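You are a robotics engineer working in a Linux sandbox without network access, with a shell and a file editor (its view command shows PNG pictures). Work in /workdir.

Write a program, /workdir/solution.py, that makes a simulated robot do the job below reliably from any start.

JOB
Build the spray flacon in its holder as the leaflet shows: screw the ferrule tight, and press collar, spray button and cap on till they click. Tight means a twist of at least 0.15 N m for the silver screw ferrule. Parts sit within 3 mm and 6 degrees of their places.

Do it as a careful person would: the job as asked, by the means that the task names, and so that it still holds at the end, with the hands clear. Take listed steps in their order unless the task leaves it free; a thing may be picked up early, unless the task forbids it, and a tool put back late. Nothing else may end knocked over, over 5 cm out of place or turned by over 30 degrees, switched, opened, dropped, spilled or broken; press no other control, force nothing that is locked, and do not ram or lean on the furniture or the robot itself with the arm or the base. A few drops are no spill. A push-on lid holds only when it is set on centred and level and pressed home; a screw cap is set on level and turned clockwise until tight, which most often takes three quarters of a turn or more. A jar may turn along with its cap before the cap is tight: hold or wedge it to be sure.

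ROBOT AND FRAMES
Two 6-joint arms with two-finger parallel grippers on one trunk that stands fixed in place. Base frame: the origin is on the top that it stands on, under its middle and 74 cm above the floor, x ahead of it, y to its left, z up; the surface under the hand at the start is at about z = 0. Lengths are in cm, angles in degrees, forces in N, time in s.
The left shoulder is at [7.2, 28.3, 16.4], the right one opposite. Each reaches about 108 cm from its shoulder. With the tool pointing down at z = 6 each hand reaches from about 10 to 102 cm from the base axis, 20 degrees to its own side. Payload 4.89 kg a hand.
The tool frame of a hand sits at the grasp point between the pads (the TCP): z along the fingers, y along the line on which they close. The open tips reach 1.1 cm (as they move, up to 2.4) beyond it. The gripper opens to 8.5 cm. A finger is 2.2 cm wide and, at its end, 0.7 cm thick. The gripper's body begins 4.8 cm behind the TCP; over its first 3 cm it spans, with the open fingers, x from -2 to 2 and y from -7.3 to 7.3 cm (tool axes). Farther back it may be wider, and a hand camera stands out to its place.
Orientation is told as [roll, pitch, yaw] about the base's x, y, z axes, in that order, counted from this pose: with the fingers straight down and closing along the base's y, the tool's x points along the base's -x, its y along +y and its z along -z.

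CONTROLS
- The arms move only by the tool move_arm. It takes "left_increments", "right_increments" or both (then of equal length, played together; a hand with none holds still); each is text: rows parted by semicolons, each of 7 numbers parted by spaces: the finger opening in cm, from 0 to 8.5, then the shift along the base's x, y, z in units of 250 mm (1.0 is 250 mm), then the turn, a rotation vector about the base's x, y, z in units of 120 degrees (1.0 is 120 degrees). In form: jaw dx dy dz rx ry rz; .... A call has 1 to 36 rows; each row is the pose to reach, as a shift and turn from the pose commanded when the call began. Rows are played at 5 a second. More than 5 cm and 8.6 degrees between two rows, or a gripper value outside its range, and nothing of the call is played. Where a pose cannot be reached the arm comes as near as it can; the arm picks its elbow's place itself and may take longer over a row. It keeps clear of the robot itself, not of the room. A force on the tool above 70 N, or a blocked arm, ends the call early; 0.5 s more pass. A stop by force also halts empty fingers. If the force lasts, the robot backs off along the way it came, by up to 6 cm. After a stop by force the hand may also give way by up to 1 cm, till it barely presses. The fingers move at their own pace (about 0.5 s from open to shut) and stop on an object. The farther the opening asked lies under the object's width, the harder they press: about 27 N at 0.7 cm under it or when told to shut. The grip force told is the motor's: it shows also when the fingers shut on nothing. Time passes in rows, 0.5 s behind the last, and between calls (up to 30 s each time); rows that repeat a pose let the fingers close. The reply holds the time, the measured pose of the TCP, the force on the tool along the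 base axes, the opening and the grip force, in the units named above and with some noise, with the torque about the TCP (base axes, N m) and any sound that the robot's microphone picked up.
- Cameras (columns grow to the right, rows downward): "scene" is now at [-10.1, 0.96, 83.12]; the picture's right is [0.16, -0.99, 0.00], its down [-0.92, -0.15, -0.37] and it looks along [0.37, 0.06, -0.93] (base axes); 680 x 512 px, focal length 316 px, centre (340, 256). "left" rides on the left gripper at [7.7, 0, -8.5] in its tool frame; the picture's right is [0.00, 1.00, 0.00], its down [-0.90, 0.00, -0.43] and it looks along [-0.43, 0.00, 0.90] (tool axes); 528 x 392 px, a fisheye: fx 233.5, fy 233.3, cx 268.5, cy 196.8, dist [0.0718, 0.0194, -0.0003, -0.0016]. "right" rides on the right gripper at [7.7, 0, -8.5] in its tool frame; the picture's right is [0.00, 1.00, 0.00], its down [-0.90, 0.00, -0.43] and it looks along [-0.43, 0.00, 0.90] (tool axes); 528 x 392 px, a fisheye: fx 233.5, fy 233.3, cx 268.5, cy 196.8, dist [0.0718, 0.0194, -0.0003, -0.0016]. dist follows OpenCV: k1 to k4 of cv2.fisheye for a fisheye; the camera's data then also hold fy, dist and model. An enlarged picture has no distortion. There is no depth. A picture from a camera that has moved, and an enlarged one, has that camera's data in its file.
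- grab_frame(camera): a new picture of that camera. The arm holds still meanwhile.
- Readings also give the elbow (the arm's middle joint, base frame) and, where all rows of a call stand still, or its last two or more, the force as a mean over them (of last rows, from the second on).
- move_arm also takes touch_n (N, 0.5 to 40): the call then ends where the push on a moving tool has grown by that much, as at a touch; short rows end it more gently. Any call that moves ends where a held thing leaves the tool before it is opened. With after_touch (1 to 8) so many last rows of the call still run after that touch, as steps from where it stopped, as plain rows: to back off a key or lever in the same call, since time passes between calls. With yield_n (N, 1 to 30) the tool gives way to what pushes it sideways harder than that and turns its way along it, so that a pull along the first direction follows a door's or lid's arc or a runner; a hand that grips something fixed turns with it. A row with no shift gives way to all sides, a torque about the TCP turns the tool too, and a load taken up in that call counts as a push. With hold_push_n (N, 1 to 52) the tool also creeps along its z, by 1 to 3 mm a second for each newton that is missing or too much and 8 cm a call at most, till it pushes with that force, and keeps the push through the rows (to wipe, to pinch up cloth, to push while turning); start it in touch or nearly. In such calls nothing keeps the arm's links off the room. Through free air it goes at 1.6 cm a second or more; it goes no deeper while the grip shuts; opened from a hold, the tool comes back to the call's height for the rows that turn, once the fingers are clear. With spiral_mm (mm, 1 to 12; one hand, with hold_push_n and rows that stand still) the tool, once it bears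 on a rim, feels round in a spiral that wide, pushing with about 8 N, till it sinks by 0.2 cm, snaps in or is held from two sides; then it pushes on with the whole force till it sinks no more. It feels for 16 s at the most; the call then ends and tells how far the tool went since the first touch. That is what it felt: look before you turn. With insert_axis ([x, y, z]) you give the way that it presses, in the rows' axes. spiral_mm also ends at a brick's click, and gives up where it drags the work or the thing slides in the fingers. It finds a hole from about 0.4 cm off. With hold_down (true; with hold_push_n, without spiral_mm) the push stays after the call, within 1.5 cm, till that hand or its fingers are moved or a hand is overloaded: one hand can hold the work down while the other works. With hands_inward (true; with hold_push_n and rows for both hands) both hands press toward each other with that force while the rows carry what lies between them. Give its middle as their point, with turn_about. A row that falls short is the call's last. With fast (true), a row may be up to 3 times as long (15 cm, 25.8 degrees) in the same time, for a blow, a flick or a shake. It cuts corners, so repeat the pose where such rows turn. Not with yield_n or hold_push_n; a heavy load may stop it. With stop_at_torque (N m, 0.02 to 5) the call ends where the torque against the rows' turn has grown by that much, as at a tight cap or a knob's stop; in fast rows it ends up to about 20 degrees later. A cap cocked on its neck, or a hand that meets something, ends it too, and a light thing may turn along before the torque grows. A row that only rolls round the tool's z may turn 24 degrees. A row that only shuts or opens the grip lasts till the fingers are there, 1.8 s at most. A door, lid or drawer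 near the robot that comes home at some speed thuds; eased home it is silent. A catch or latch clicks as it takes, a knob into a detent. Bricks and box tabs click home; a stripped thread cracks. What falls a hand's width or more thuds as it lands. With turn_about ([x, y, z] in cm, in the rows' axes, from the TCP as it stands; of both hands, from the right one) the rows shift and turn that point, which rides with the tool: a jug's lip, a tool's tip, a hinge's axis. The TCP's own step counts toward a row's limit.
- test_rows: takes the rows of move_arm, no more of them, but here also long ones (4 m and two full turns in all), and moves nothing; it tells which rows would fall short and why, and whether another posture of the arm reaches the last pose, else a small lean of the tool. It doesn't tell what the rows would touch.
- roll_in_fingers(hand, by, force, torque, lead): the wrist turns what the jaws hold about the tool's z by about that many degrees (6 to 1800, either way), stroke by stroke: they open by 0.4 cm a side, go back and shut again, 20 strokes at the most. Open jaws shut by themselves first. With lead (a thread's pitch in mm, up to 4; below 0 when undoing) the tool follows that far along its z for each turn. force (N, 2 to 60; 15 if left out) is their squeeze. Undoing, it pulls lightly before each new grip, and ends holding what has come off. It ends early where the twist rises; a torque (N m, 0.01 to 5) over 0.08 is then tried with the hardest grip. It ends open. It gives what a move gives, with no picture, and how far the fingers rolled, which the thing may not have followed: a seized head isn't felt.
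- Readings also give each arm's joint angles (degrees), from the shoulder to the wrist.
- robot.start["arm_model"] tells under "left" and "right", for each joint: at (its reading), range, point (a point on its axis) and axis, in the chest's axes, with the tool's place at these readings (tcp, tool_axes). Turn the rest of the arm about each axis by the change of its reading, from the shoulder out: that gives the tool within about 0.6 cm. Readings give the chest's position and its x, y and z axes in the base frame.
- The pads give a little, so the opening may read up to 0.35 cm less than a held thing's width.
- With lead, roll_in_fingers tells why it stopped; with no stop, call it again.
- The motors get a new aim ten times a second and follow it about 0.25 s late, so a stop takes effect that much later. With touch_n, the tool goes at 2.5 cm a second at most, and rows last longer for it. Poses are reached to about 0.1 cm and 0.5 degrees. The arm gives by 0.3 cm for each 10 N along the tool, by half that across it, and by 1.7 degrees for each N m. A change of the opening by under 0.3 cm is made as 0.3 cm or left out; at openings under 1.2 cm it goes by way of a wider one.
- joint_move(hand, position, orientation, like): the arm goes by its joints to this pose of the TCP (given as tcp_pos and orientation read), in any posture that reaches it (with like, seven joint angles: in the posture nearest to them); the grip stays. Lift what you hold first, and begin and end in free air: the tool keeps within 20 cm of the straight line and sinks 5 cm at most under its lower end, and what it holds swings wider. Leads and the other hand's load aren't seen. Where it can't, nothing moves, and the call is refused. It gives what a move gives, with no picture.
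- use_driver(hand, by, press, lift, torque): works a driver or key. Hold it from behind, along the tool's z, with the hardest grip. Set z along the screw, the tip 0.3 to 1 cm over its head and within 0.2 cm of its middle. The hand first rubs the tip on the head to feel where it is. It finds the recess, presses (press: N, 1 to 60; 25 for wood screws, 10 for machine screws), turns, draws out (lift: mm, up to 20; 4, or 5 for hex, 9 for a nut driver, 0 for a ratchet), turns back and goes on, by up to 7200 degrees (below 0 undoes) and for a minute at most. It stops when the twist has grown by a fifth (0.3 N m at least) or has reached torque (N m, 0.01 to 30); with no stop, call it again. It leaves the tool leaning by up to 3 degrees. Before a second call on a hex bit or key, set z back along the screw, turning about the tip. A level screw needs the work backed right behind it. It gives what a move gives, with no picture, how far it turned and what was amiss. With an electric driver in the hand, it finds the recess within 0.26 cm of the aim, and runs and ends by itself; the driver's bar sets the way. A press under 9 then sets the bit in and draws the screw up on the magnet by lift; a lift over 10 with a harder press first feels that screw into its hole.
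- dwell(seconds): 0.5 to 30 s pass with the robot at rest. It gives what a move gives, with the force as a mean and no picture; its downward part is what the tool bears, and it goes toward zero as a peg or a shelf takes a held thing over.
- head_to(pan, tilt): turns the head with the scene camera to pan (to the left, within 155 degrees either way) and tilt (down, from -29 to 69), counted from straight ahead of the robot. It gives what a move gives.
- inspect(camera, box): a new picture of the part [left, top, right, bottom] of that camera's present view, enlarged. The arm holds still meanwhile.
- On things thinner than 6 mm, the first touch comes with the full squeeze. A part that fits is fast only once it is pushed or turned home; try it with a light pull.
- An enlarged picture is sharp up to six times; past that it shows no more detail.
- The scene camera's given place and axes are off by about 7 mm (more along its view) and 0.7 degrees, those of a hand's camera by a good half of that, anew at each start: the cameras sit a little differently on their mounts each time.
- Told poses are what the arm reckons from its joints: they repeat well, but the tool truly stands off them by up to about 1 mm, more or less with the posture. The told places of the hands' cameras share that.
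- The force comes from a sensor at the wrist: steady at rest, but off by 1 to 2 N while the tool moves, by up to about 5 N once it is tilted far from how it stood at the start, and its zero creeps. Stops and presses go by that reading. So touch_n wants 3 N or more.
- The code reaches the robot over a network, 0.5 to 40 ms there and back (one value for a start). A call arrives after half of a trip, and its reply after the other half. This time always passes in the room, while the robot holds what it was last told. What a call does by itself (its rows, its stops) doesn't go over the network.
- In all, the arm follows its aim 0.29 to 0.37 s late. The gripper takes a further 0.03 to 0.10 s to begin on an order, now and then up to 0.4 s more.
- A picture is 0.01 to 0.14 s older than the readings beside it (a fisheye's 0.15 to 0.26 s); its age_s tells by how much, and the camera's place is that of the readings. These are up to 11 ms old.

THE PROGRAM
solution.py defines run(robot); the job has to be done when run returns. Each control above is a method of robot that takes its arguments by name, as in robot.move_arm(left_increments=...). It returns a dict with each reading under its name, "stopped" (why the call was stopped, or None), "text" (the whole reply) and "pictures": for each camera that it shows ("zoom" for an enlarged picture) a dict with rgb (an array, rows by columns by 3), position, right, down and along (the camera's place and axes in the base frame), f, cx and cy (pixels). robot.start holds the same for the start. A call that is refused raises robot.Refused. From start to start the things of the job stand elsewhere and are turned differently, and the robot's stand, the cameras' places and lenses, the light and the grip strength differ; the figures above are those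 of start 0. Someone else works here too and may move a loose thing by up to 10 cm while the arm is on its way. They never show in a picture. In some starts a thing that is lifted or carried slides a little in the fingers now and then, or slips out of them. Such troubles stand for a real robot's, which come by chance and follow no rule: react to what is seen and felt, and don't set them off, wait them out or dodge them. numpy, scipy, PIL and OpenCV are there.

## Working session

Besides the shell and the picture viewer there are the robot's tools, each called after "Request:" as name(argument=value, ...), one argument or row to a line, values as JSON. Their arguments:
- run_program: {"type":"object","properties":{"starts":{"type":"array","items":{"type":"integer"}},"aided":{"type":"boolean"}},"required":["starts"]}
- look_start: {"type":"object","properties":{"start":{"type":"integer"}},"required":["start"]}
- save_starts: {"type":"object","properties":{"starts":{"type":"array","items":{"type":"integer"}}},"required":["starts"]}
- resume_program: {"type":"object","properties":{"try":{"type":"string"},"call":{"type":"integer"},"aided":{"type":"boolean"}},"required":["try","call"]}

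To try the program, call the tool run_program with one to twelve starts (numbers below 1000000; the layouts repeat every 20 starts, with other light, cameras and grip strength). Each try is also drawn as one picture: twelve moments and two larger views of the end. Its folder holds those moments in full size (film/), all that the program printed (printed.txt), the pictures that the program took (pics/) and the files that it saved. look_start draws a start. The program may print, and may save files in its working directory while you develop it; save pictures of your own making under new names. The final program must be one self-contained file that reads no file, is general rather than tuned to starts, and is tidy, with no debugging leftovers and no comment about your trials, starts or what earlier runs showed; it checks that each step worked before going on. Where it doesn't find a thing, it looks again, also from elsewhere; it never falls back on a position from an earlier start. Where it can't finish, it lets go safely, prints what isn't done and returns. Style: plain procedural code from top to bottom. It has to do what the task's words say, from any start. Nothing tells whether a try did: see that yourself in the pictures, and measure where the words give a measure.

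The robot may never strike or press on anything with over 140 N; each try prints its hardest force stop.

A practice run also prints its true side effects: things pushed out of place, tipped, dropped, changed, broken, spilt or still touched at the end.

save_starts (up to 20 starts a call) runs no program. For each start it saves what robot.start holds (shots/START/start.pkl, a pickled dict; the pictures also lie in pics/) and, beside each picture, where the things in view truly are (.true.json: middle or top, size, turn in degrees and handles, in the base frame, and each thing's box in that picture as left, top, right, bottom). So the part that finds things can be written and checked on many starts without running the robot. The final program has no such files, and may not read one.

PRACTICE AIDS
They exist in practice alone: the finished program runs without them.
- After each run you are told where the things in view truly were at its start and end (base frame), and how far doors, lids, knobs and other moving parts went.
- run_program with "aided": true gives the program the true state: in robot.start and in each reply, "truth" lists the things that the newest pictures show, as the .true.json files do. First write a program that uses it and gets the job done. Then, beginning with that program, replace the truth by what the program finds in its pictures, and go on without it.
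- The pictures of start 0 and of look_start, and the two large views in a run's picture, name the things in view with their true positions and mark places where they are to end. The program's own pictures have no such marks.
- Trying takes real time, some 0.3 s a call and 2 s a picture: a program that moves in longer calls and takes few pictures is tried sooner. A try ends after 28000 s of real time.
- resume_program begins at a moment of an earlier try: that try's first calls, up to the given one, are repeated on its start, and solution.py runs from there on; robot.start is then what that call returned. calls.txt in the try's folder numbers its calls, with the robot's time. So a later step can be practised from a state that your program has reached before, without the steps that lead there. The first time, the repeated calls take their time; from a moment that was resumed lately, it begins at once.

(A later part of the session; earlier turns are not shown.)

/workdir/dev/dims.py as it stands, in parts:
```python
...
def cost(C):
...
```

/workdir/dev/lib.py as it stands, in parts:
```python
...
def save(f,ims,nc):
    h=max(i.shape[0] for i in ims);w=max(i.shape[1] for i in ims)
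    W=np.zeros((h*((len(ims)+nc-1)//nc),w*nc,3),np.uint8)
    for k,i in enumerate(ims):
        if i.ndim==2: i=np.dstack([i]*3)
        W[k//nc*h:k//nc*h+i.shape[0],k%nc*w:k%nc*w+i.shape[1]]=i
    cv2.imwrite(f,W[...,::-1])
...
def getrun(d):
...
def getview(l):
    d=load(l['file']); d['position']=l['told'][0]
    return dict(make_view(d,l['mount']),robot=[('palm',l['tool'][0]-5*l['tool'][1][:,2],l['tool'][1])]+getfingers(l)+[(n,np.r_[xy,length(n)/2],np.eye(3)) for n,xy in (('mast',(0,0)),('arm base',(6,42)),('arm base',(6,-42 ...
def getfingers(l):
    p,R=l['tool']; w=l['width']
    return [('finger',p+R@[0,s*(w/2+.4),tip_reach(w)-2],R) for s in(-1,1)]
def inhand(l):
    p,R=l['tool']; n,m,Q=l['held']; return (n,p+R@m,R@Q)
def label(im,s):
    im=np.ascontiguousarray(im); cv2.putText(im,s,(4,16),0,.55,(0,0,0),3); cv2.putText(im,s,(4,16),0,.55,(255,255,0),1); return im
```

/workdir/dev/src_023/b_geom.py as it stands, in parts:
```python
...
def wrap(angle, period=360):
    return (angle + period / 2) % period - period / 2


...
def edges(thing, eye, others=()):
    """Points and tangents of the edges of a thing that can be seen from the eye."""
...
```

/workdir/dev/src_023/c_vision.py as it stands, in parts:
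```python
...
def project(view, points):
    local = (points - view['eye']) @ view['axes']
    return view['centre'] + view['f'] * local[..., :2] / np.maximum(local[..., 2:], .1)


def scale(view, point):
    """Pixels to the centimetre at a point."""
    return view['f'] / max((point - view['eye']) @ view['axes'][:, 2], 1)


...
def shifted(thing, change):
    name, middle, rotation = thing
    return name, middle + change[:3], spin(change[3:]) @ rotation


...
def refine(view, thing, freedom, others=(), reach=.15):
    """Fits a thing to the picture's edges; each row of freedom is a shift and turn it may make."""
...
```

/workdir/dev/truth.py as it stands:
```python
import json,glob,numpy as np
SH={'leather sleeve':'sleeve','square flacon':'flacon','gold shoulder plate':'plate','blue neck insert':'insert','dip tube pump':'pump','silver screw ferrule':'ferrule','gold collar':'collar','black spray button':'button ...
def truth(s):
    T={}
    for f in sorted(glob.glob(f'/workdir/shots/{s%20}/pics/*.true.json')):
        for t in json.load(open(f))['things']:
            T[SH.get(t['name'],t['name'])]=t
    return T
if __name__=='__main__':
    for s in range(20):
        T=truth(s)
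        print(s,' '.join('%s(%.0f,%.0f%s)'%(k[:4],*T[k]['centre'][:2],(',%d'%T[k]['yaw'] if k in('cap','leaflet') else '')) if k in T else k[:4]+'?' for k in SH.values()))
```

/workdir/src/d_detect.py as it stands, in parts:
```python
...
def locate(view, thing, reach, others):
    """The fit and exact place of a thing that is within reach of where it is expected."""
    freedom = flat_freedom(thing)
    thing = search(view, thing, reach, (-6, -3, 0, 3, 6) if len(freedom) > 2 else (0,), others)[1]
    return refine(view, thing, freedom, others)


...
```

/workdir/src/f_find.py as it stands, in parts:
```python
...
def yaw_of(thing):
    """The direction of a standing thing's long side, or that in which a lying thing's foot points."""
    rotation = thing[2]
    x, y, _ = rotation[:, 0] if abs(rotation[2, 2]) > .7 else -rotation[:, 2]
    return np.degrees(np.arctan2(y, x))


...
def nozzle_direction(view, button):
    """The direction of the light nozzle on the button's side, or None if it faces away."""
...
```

Request:
run_program(
  starts=[69,71,75,76,77,80,86,87],
  aided=true,
)

```text
start 69: the program ran to its end; ended at 608 s after 336 calls; force stops 0; side effects: none; picture: runs/026_start69/film.png
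truly, at the start (base frame, cm): leather sleeve middle [33.1, -7.9, 1.8], turned 91.0 degrees; square flacon middle [42.9, 20.7, 4.5], turned -48.0 degrees; gold shoulder plate middle [10.6, -0.9, 0.6], turned 142.0 degrees; blue neck insert middle [20.8, 3.8, 0.8], turned -80.0 degrees; dip tube pump middle [32.0, 5.5, 5.8], turned -90.0 degrees; silver screw ferrule middle [6.1, -9.0, 1.3], turned -61.0 degrees; gold collar middle [4.4, -21.1, 1.6], turned 46.0 degrees; black spray button middle [33.2, -17.9, 0.7], turned -165.0 degrees; walnut cap middle [17.9, -23.0, 1.9], turned -72.0 degrees; flacon leaflet middle [48.7, -7.9, 13.3], turned -92.0 degrees
truly, at the end (base frame, cm): leather sleeve middle [23.0, -8.5, 2.6], turned 89.0 degrees; square flacon middle [23.0, -8.6, 5.7], turned -91.0 degrees; gold shoulder plate middle [23.0, -8.6, 8.1], turned -91.0 degrees; blue neck insert middle [23.0, -8.6, 10.0], turned -85.0 degrees; dip tube pump middle [23.0, -8.6, 7.7], turned -91.0 degrees; gold collar middle [23.0, -8.6, 10.3], turned 31.0 degrees; black spray button middle [23.0, -8.6, 12.9], turned -96.0 degrees; walnut cap middle [23.0, -8.6, 11.8], turned -92.0 degrees; flacon leaflet middle [48.7, -7.9, 13.3], turned -92.0 degrees
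The flacon is built. ['insert', 'ferrule', 'button'] ['insert', 'ferrule', 'button'] real 941 cpu 100

start 71: the program ran to its end; ended at 680 s after 414 calls; force stops 0; side effects: none; picture: runs/026_start71/film.png
truly, at the start (base frame, cm): leather sleeve middle [26.7, -6.2, 1.8], turned 56.0 degrees; square flacon middle [49.5, 27.3, 4.5], turned -28.0 degrees; gold shoulder plate middle [28.8, 17.6, 0.6], turned 26.0 degrees; blue neck insert middle [31.8, -13.0, 0.8], turned -172.0 degrees; dip tube pump middle [47.0, 15.5, 5.8], turned -90.0 degrees; silver screw ferrule middle [15.0, 16.0, 1.3], turned 155.0 degrees; gold collar middle [24.8, 9.8, 1.6], turned 131.0 degrees; black spray button middle [31.7, 11.5, 0.7], turned -89.0 degrees; walnut cap middle [29.7, -22.9, 1.9], turned 100.0 degrees; flacon leaflet middle [53.6, -10.3, 13.3], turned -101.0 degrees; red hose coupling middle [42.9, 43.5, 0.8], turned -90.0 degrees; red hose coupling middle [42.9, 53.5, 0.8], turned -90.0 degrees; blue hose coupling middle [42.9, 61.5, 0.8], turned -90.0 degrees
truly, at the end (base frame, cm): leather sleeve middle [38.0, 1.5, 2.6], turned 89.0 degrees; square flacon middle [37.9, 1.4, 5.7], turned -91.0 degrees; gold shoulder plate middle [38.0, 1.4, 8.1], turned 89.0 degrees; dip tube pump middle [38.0, 1.4, 7.7], turned -90.0 degrees; gold collar middle [37.9, 1.4, 10.3], turned 56.0 degrees; black spray button middle [38.0, 1.4, 12.9], turned -91.0 degrees; walnut cap middle [37.9, 1.4, 11.8], turned 28.0 degrees; flacon leaflet middle [53.6, -10.3, 13.3], turned -101.0 degrees
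The flacon has slipped out of the fingers.
The flacon is built. ['flacon', 'ferrule', 'button'] ['flacon', 'ferrule', 'button'] real 1054 cpu 138

start 75: the program ran to its end; ended at 635 s after 332 calls; force stops 0; side effects: none; picture: runs/026_start75/film.png
truly, at the start (base frame, cm): leather sleeve middle [24.4, -14.9, 1.8], turned 127.0 degrees; square flacon middle [38.0, 6.7, 4.5], turned 108.0 degrees; gold shoulder plate middle [49.6, 18.8, 0.6], turned -88.0 degrees; blue neck insert middle [43.6, 17.4, 0.8], turned 96.0 degrees; dip tube pump middle [47.0, 5.5, 5.8], turned -90.0 degrees; silver screw ferrule middle [30.1, -31.1, 1.3], turned 86.0 degrees; gold collar middle [50.7, -23.5, 1.6], turned 46.0 degrees; black spray button middle [17.4, -15.4, 0.7], turned 152.0 degrees; walnut cap middle [42.5, -34.9, 1.9], turned -55.0 degrees; flacon leaflet middle [65.2, -17.7, 13.3], turned -91.0 degrees; red hose coupling middle [42.9, 33.5, 0.8], turned -90.0 degrees
truly, at the end (base frame, cm): leather sleeve middle [38.0, -8.5, 2.6], turned 90.0 degrees; square flacon middle [38.1, -8.5, 5.7], turned 90.0 degrees; gold shoulder plate middle [38.0, -8.5, 8.1], turned -90.0 degrees; blue neck insert middle [38.0, -8.5, 10.0], turned 101.0 degrees; dip tube pump middle [38.0, -8.5, 7.7], turned -8.0 degrees; silver screw ferrule middle [38.1, -8.5, 10.4], turned 179.0 degrees; gold collar middle [38.1, -8.5, 10.3], turned 105.0 degrees; black spray button middle [38.0, -8.5, 12.9], turned -88.0 degrees; walnut cap middle [38.1, -8.5, 11.8], turned -90.0 degrees; flacon leaflet middle [65.2, -17.7, 13.3], turned -91.0 degrees
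The flacon has slipped out of the fingers.
The flacon is built. ['flacon', 'insert', 'pump'] ['flacon', 'insert', 'pump'] real 948 cpu 117

start 76: the program ran to its end; ended at 824 s after 492 calls; force stops 0; side effects: none; picture: runs/026_start76/film.png
truly, at the start (base frame, cm): leather sleeve middle [26.0, 16.6, 1.8], turned -57.0 degrees; square flacon middle [19.9, 7.9, 4.5], turned 74.0 degrees; gold shoulder plate middle [45.0, 6.8, 0.6], turned -167.0 degrees; blue neck insert middle [42.9, -1.0, 0.8], turned -127.0 degrees; dip tube pump middle [47.0, 0.5, 5.8], turned -90.0 degrees; silver screw ferrule middle [46.8, -28.1, 1.3], turned 163.0 degrees; gold collar middle [40.7, -25.3, 1.6], turned 12.0 degrees; black spray button middle [48.6, -14.9, 0.7], turned 100.0 degrees; walnut cap middle [21.6, -20.5, 1.9], turned 66.0 degrees; flacon leaflet middle [64.7, -11.9, 13.3], turned -90.0 degrees; red hose coupling middle [42.9, 28.5, 0.8], turned -90.0 degrees; red hose coupling middle [42.9, 38.5, 0.8], turned -90.0 degrees
truly, at the end (base frame, cm): leather sleeve middle [38.0, -13.5, 2.6], turned -91.0 degrees; square flacon middle [38.0, -13.5, 5.7], turned 88.0 degrees; gold shoulder plate middle [38.0, -13.5, 8.1], turned -91.0 degrees; blue neck insert middle [38.0, -13.5, 10.0], turned -127.0 degrees; dip tube pump middle [38.0, -13.5, 7.7], turned -89.0 degrees; silver screw ferrule middle [38.0, -13.5, 10.4], turned -109.0 degrees; gold collar middle [38.0, -13.5, 10.3], turned 19.0 degrees; black spray button middle [38.6, 3.2, 0.7], turned 90.0 degrees; walnut cap middle [21.6, -20.5, 1.9], turned 66.0 degrees; red hose coupling middle [42.9, 28.5, 0.8], turned -90.0 degrees; flacon leaflet middle [64.7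, -11.9, 13.3], turned -90.0 degrees; red hose coupling middle [42.9, 38.5, 0.8], turned -90.0 degrees
Stopped: the button does not go on.
Not mounted: button, cap. ['ferrule', 'collar', 'button'] ['ferrule', 'collar', 'button'] real 1282 cpu 174

start 77: the program ran to its end; ended at 517 s after 284 calls; force stops 0; side effects: none; picture: runs/026_start77/film.png
truly, at the start (base frame, cm): leather sleeve middle [23.7, -21.1, 1.8], turned 56.0 degrees; square flacon middle [19.8, 28.3, 4.5], turned -156.0 degrees; gold shoulder plate middle [9.0, -5.4, 0.6], turned 147.0 degrees; blue neck insert middle [16.4, 8.4, 0.8], turned 128.0 degrees; dip tube pump middle [37.0, 10.5, 5.8], turned -90.0 degrees; silver screw ferrule middle [37.7, 1.1, 1.3], turned -73.0 degrees; gold collar middle [32.5, -23.5, 1.6], turned 126.0 degrees; black spray button middle [42.6, -18.6, 0.7], turned 150.0 degrees; walnut cap middle [38.6, -11.0, 1.9], turned -108.0 degrees; flacon leaflet middle [55.6, -4.5, 13.3], turned -90.0 degrees
truly, at the end (base frame, cm): leather sleeve middle [28.0, -3.5, 2.6], turned 90.0 degrees; square flacon middle [28.0, -3.4, 5.7], turned -90.0 degrees; gold shoulder plate middle [28.1, -3.4, 8.1], turned 90.0 degrees; blue neck insert middle [28.0, -3.4, 10.0], turned 148.0 degrees; dip tube pump middle [28.0, -3.4, 7.7], turned -130.0 degrees; silver screw ferrule middle [28.0, -3.4, 10.4], turned -160.0 degrees; gold collar middle [28.0, -3.4, 10.3], turned 141.0 degrees; black spray button middle [28.0, -3.4, 12.9], turned -92.0 degrees; walnut cap middle [28.0, -3.4, 11.8], turned -90.0 degrees; flacon leaflet middle [55.6, -4.5, 13.3], turned -90.0 degrees
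The flacon has slipped out of the fingers.
The flacon is built. ['flacon', 'insert', 'pump'] ['flacon', 'insert', 'pump'] real 848 cpu 95

start 80: the program ran to its end; ended at 218 s after 140 calls; force stops 0; side effects: none; picture: runs/026_start80/film.png
truly, at the start (base frame, cm): leather sleeve middle [25.2, 13.1, 1.8], turned -178.0 degrees; square flacon middle [35.7, -6.0, 4.5], turned -8.0 degrees; gold shoulder plate middle [41.0, 0.1, 0.6], turned 173.0 degrees; blue neck insert middle [27.6, 18.5, 0.8], turned 151.0 degrees; dip tube pump middle [42.0, 20.5, 5.8], turned -90.0 degrees; silver screw ferrule middle [23.7, -8.2, 1.3], turned -94.0 degrees; gold collar middle [23.8, 0.3, 1.6], turned -23.0 degrees; black spray button middle [15.5, 6.0, 0.7], turned -8.0 degrees; walnut cap middle [37.0, -20.8, 1.9], turned 65.0 degrees; flacon leaflet middle [56.2, 7.8, 13.3], turned -90.0 degrees; red hose coupling middle [37.9, 48.5, 0.8], turned -90.0 degrees; red hose coupling middle [37.9, 58.5, 0.8], turned -90.0 degrees
truly, at the end (base frame, cm): leather sleeve middle [32.7, 7.8, 4.2], turned -112.0 degrees; square flacon middle [35.7, -6.0, 4.5], turned -8.0 degrees; gold shoulder plate middle [41.0, 0.1, 0.6], turned 173.0 degrees; blue neck insert middle [27.6, 18.5, 0.8], turned 151.0 degrees; dip tube pump middle [42.0, 20.5, 5.8], turned -90.0 degrees; silver screw ferrule middle [23.7, -8.2, 1.3], turned -94.0 degrees; gold collar middle [23.8, 0.3, 1.6], turned -23.0 degrees; black spray button middle [15.5, 6.0, 0.7], turned -8.0 degrees; walnut cap middle [37.0, -20.8, 1.9], turned 65.0 degrees
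Stopped: the sleeve is not to be found.
Not mounted: sleeve, flacon, plate, insert, pump, ferrule, collar, button, cap. ['sleeve'] ['sleeve'] real 336 cpu 55

start 86: the program ran to its end; ended at 641 s after 233 calls; force stops 0; side effects: none; picture: runs/026_start86/film.png
truly, at the start (base frame, cm): leather sleeve middle [40.0, 13.8, 1.8], turned -149.0 degrees; square flacon middle [20.6, 3.8, 4.5], turned 81.0 degrees; gold shoulder plate middle [36.4, 27.1, 0.6], turned -75.0 degrees; blue neck insert middle [24.6, 17.9, 0.8], turned 117.0 degrees; dip tube pump middle [47.0, 10.5, 5.8], turned -90.0 degrees; silver screw ferrule middle [29.8, -1.7, 1.3], turned 49.0 degrees; gold collar middle [22.8, -22.6, 1.6], turned 90.0 degrees; black spray button middle [14.8, -4.8, 0.7], turned 158.0 degrees; walnut cap middle [21.2, -3.9, 1.9], turned 126.0 degrees; flacon leaflet middle [60.3, 2.3, 13.3], turned -89.0 degrees; red hose coupling middle [42.9, 38.5, 0.8], turned -90.0 degrees; red hose coupling middle [42.9, 48.5, 0.8], turned -90.0 degrees
truly, at the end (base frame, cm): leather sleeve middle [38.0, -3.6, 2.6], turned -90.0 degrees; square flacon middle [36.7, 3.6, 2.2], turned 89.0 degrees; gold shoulder plate middle [36.4, 27.1, 0.6], turned -75.0 degrees; blue neck insert middle [24.6, 17.9, 0.8], turned 117.0 degrees; dip tube pump middle [47.0, 10.5, 5.8], turned -90.0 degrees; silver screw ferrule middle [29.8, -1.7, 1.3], turned 49.0 degrees; gold collar middle [22.8, -22.6, 1.6], turned 90.0 degrees; black spray button middle [14.8, -4.8, 0.7], turned 158.0 degrees; walnut cap middle [21.2, -3.9, 1.9], turned 126.0 degrees; flacon leaflet middle [60.3, 2.3, 13.3], turned -89.0 degrees; red hose coupling middle [42.9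, 38.5, 0.8], turned -90.0 degrees
The flacon has slipped out of the fingers.
Stopped: there is no room to set the flacon down.
Not mounted: flacon, plate, insert, pump, ferrule, collar, button, cap. ['flacon'] ['flacon'] real 904 cpu 240

start 87: the program ran to its end; ended at 539 s after 326 calls; force stops 0; side effects: none; picture: runs/026_start87/film.png
truly, at the start (base frame, cm): leather sleeve middle [47.3, 31.5, 1.8], turned 123.0 degrees; square flacon middle [36.4, 25.5, 4.5], turned 140.0 degrees; gold shoulder plate middle [29.7, -8.7, 0.6], turned 153.0 degrees; blue neck insert middle [22.3, 5.5, 0.8], turned 53.0 degrees; dip tube pump middle [47.0, 15.5, 5.8], turned -90.0 degrees; silver screw ferrule middle [42.7, -11.0, 1.3], turned -108.0 degrees; gold collar middle [17.5, -1.9, 1.6], turned 53.0 degrees; black spray button middle [48.3, -18.7, 0.7], turned -86.0 degrees; walnut cap middle [27.8, 6.6, 1.9], turned -92.0 degrees; flacon leaflet middle [62.3, -1.8, 13.3], turned -88.0 degrees; red hose coupling middle [42.9, 43.5, 0.8], turned -90.0 degrees; red hose coupling middle [42.9, 53.5, 0.8], turned -90.0 degrees; blue hose coupling middle [42.9, 61.5, 0.8], turned -90.0 degrees
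truly, at the end (base frame, cm): leather sleeve middle [38.0, 1.5, 2.6], turned 89.0 degrees; square flacon middle [38.0, 1.5, 5.7], turned 89.0 degrees; gold shoulder plate middle [38.0, 1.5, 8.1], turned 88.0 degrees; dip tube pump middle [38.0, 1.5, 7.7], turned -92.0 degrees; silver screw ferrule middle [38.0, 1.5, 10.4], turned -3.0 degrees; gold collar middle [38.0, 1.5, 10.3], turned 104.0 degrees; black spray button middle [38.0, 1.5, 12.9], turned -87.0 degrees; walnut cap middle [38.0, 1.5, 11.8], turned -30.0 degrees; flacon leaflet middle [62.3, -1.8, 13.3], turned -88.0 degrees
The flacon is built. ['insert', 'collar', 'cap'] ['insert', 'collar', 'cap'] real 868 cpu 100
```

```bash
cd /workdir; cat > dev/t39.py <<'E'
exec(open('/workdir/dev/lib.py').read())
for d in sorted(glob.glob('/workdir/runs/02[456]*')):
    run=d.split('/')[-1]; L=getrun(run); out=[]
    idx=[i for i,l in enumerate(L) if l['built'][-1:]==['collar']]
    if not idx or L[idx[-1]]['who']!='check_seat': continue
    first=max(i for i in idx if L[i]['who']=='find_mark')
    for l in L[first:idx[-1]+1]:
        v=getview(l); tr=[t for t in l['truth'] if 'button' in t['name']]
        t=inhand(l) if l['held'] else l['things'].get('button')
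        if l['who']=='check_seat': t=('button',np.r_[t[1][:2],12.88],t[2])
        f=locate(v,t,.2,getfingers(l))[1]
        a=nozzle_direction(v,f); to=v['eye']-f[1]
        out.append('%s true %s bel %.0f est %s view %.0f'%(l['who'][:4],tr and round(wrap(tr[0]['yaw']-90)),yaw_of(t),a and round(wrap(a)),wrap(np.degrees(np.arctan2(to[1],to[0]))-yaw_of(t))))
    print(run[1:3]+run[-3:],' | '.join(out))
E
python dev/t39.py
```

```text
24t73 find true 60 bel 0 est 59 view 90 | betw true 60 bel 59 est 59 view 3 | meas true -180 bel 179 est -178 view 3 | chec true 179 bel 179 est 179 view 1
24t78 find true 154 bel 0 est 154 view 148 | betw true 154 bel 154 est 154 view -6 | meas true 178 bel 178 est 178 view -6 | chec true 179 bel 178 est 179 view -7
24t79 find true 134 bel 0 est 135 view 91 | betw true 134 bel 135 est None view 76 | meas true 178 bel 180 est None view 76 | chec true 178 bel 180 est None view 75
24t82 find true -112 bel 0 est -112 view -92 | betw true -112 bel -112 est -112 view 6 | meas true 156 bel 178 est 160 view 6 | chec true 176 bel 178 est 174 view 24
24t83 find true 41 bel 0 est 39 view 90 | betw true 41 bel 39 est 41 view 6 | meas true 165 bel -179 est 164 view 5 | chec true -178 bel -179 est -178 view 22
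24t85 find true -47 bel 0 est -49 view -1 | betw true -47 bel -49 est -48 view 18 | meas true -180 bel 178 est -178 view 18 | chec true 176 bel 178 est 175 view 13
25t61 find true -136 bel 0 est -134 view -179 | betw true -136 bel -134 est -135 view -1 | meas true 179 bel -179 est -180 view -1 | chec true 179 bel -179 est 178 view 2
25t64 find true -49 bel 0 est -49 view -71 | betw true -49 bel -49 est None view -81 | meas true -180 bel 180 est None view -81 | chec true -180 bel 180 est None view -81
25t74 find true 109 bel 0 est 109 view 119 | betw true 109 bel 109 est 110 view -7 | meas true -179 bel -179 est 179 view -7 | chec true -177 bel -179 est -177 view -5
26t69 find true 106 bel 0 est 106 view 121 | betw true 106 bel 106 est 105 view 15 | meas true 177 bel 178 est -178 view 15 | chec true 174 bel 179 est 173 view 12
26t71 find true -72 bel 0 est -71 view -89 | betw true -72 bel -71 est -72 view -2 | meas true 178 bel 179 est 178 view -3 | chec true 179 bel 179 est 178 view -2
26t75 find true 62 bel 0 est 61 view 90 | betw true 62 bel 61 est 62 view -2 | meas true -178 bel -180 est -179 view -1 | chec true -178 bel -179 est -178 view -2
26t77 find true 60 bel 0 est 61 view 33 | betw true 60 bel 61 est None view 91 | meas true 178 bel -180 est None view 91 | chec true 178 bel 180 est None view 92
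26t87 find true -176 bel 0 est -175 view 151 | betw true -176 bel -175 est -175 view -3 | meas true -180 bel -180 est 178 view -4 | chec true -177 bel -179 est -177 view -2
```

```bash
cd /workdir && cat > dev/t40.py <<'E'
exec(open('/workdir/dev/lib.py').read())
ims=[]
for run in '026_start69 024_start85 026_start87 024_start82'.split():
    L=getrun(run); idx=[i for i,l in enumerate(L) if l['built'][-1:]==['collar']]
    for l in L[idx[-1]-2:idx[-1]+1]:
        v=getview(l); tr=[t for t in l['truth'] if 'button' in t['name']][0]
        t=inhand(l) if l['held'] else l['things'].get('button')
        if l['who']=='check_seat': t=('button',np.r_[t[1][:2],12.88],t[2])
        f=locate(v,t,.2,getfingers(l))[1]; c=project(v,t[1]); k=170/1.3/scale(v,t[1])
        M=np.float32([[k,0,170-c[0]*k],[0,k,170-c[1]*k]]); im=cv2.warpAffine((np.sqrt(v['rgb']/255)*255).astype(np.uint8),M,(340,340),flags=cv2.INTER_CUBIC)
        for th,col in ((t,(255,0,0)),(f,(0,255,0))):
            for u in project(v,edges(th,v['eye'],getfingers(l))[0])[::2]: cv2.circle(im,tuple(np.rint(M@[*u,1]).astype(int).tolist()),1,col,-1)
        a=np.radians(tr['yaw']-90); u=project(v,f[1]+[.7*np.cos(a),.7*np.sin(a),.29]); cv2.circle(im,tuple(np.rint(M@[*u,1]).astype(int).tolist()),2,(0,0,255),-1)
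        ims.append(label(im,run[-2:]+l['who']))
save('/workdir/pics/t40.png',ims,6)
E
python dev/t40.py; grep "in hand button" runs/026_start69/trace.txt runs/024_start85/trace.txt runs/026_start87/trace.txt| cut -c1-150
```

```text
runs/026_start69/trace.txt: 530.9    in hand button@[23.18 -8.38 15.05] y-178.2 t0.0 d [-0.02  0.08  0.  ] dyaw 3.5 above 2.19 [([23.1, -8.5, 15.1], 0
runs/024_start85/trace.txt: 383.1    in hand button@[23.1   1.31 15.1 ] y-177.8 t0.0 d [ 0.   -0.    0.06] dyaw 4.6 above 2.24 [([23.1, 1.3, 15.1], 0)
runs/026_start87/trace.txt: 455.7    in hand button@[38.    1.37 15.09] y177.9 t0.0 d [-0.01 -0.08  0.07] dyaw -2.3 above 2.23 [([38.0, 1.4, 15.1], 0)
```

View /workdir/pics/t40.png

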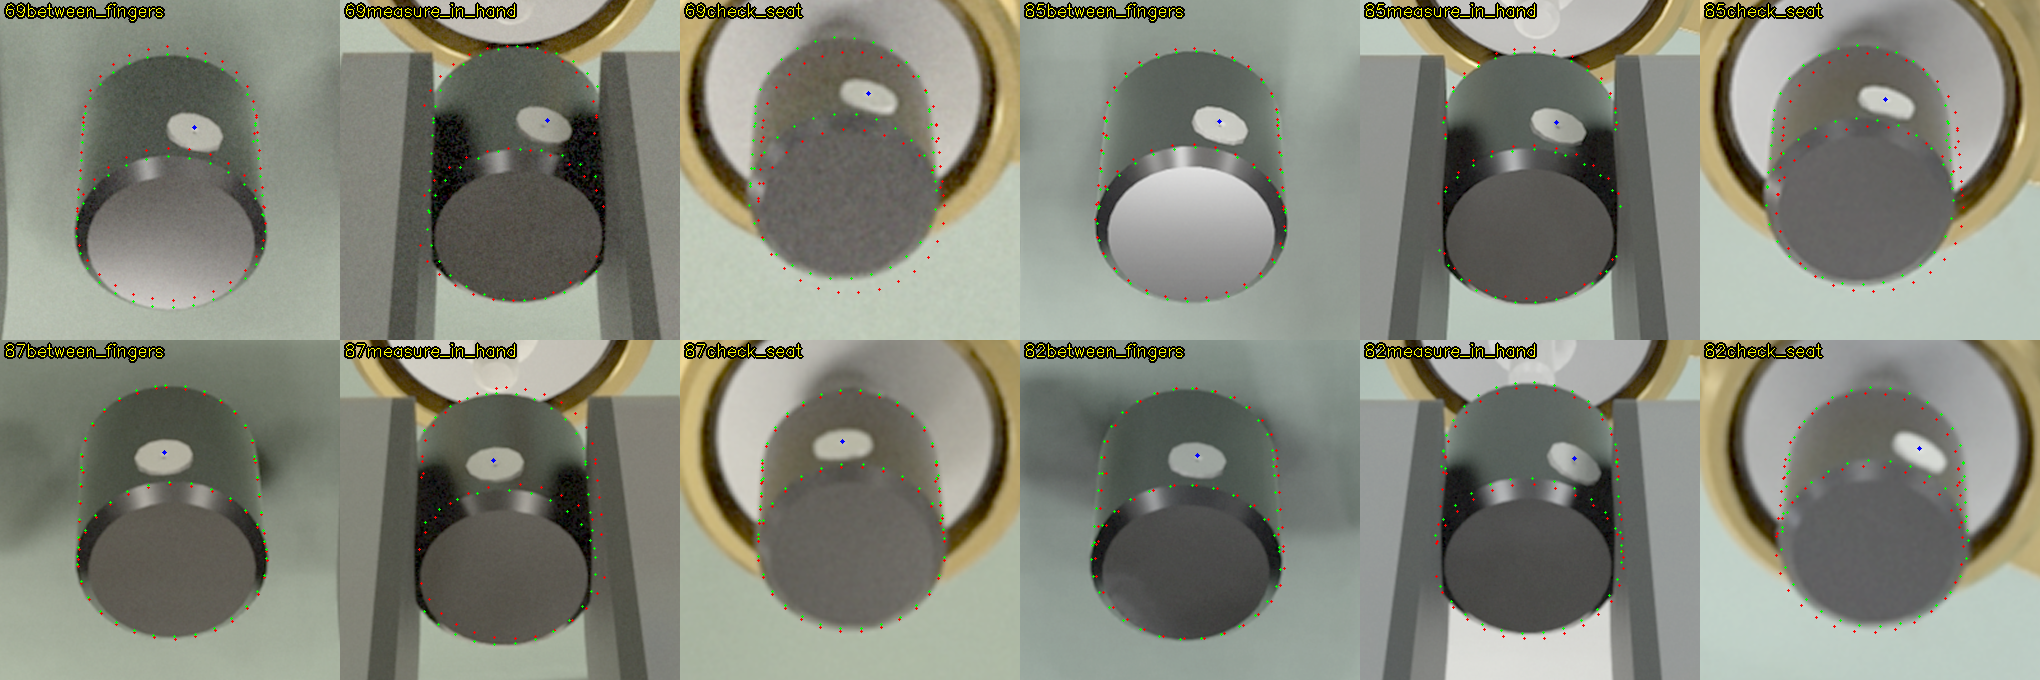

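```bash
cd /workdir && cat > dev/t41.py <<'E'
exec(open('/workdir/dev/lib.py').read())
res={}
for d in sorted(glob.glob('/workdir/runs/02[0-6]*')):
    run=d.split('/')[-1]; L=getrun(run)
    for l in L:
        if l['who']!='measure_in_hand' or l['held'][0]!='button': continue
        v=getview(l); tr=[t for t in l['truth'] or [] if 'button' in t['name']]
        if not tr: continue
        true=tr[0]['yaw']-90; t=inhand(l); p,R=l['tool']
        if nozzle_direction(v,t) is None: continue
        built=[l['things'][n] for n in ['holder']+l['built']]
        for inset in (0,.1,.2):
          for fy in (.1,1):
            fing=[('finger',f[1]-s*inset*R[:,1],R) for f,s in zip(getfingers(l),(-1,1))]
            fr=[[*R[:,1]*fy,0,0,0],[0,0,.5,0,0,0]]
            f=refine(v,t,fr,fing+built)[1]; a=nozzle_direction(v,f)
            res.setdefault((inset,fy),[]).append(wrap(a-true) if a else 99)
        # mirror symmetry
        f=refine(v,t,[[*R[:,1]*.1,0,0,0],[0,0,.5,0,0,0]],getfingers(l)+built)[1]
        for nm,zs,ys in (('sym',np.linspace(-.2,.6,9),np.linspace(.45,.8,36)),):
            sh=np.arange(-.15,.15,.005); cost=[]
            for s in sh:
                P=lambda sg: f[1]+(s+sg*ys[:,None,None])*R[:,1]+zs[None,:,None]*[0,0,1]-.3*R[:,0]
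                g=[np.gradient(cv2.remap(v['soft'].mean(2),*np.moveaxis(project(v,P(sg)).astype(np.float32),-1,0),cv2.INTER_LINEAR),axis=0) for sg in (1,-1)]
                cost.append((abs(g[0])*abs(g[1])).sum())
            s=sh[np.argmax(cost)]; a=nozzle_direction(v,shifted(f,[*(s*R[:,1]),0,0,0]))
            res.setdefault(nm,[]).append(wrap(a-true) if a else 99)
for k,r in res.items(): print(k,'rms %.1f'%np.sqrt(np.mean(np.square(r))),np.round(r).astype(int))
E
python dev/t41.py
```

```text
(0, 0.1) rms 2.0 [-3  0  0  1 -1  2  2  2  0  4 -1  2  2 -2  5  0 -1 -2]
(0, 1) rms 1.9 [-2  0  0  1 -1  2  1  2  0  3 -1  2  1 -2  4  0 -1 -2]
(0.1, 0.1) rms 1.6 [ 0  2  3  0  0 -1  0  0 -1  4  2  2 -1  1  1  2  0  0]
(0.1, 1) rms 1.6 [ 0  2  3  0  0 -1  0  0 -1  4  2  2 -1  1  1  2  0  0]
(0.2, 0.1) rms 1.5 [ 0  2  2  0  0 -2  0  0 -1  4  2  2 -1  0  1  1  0  0]
(0.2, 1) rms 1.5 [ 0  2  2  0  0 -2  0  0 -1  4  2  2 -1  0  1  1  0  0]
sym rms 1.8 [-3  3  2 -2  1 -1  0  1 -2  4  2  1  1 -1  2  1 -1 -1]
```

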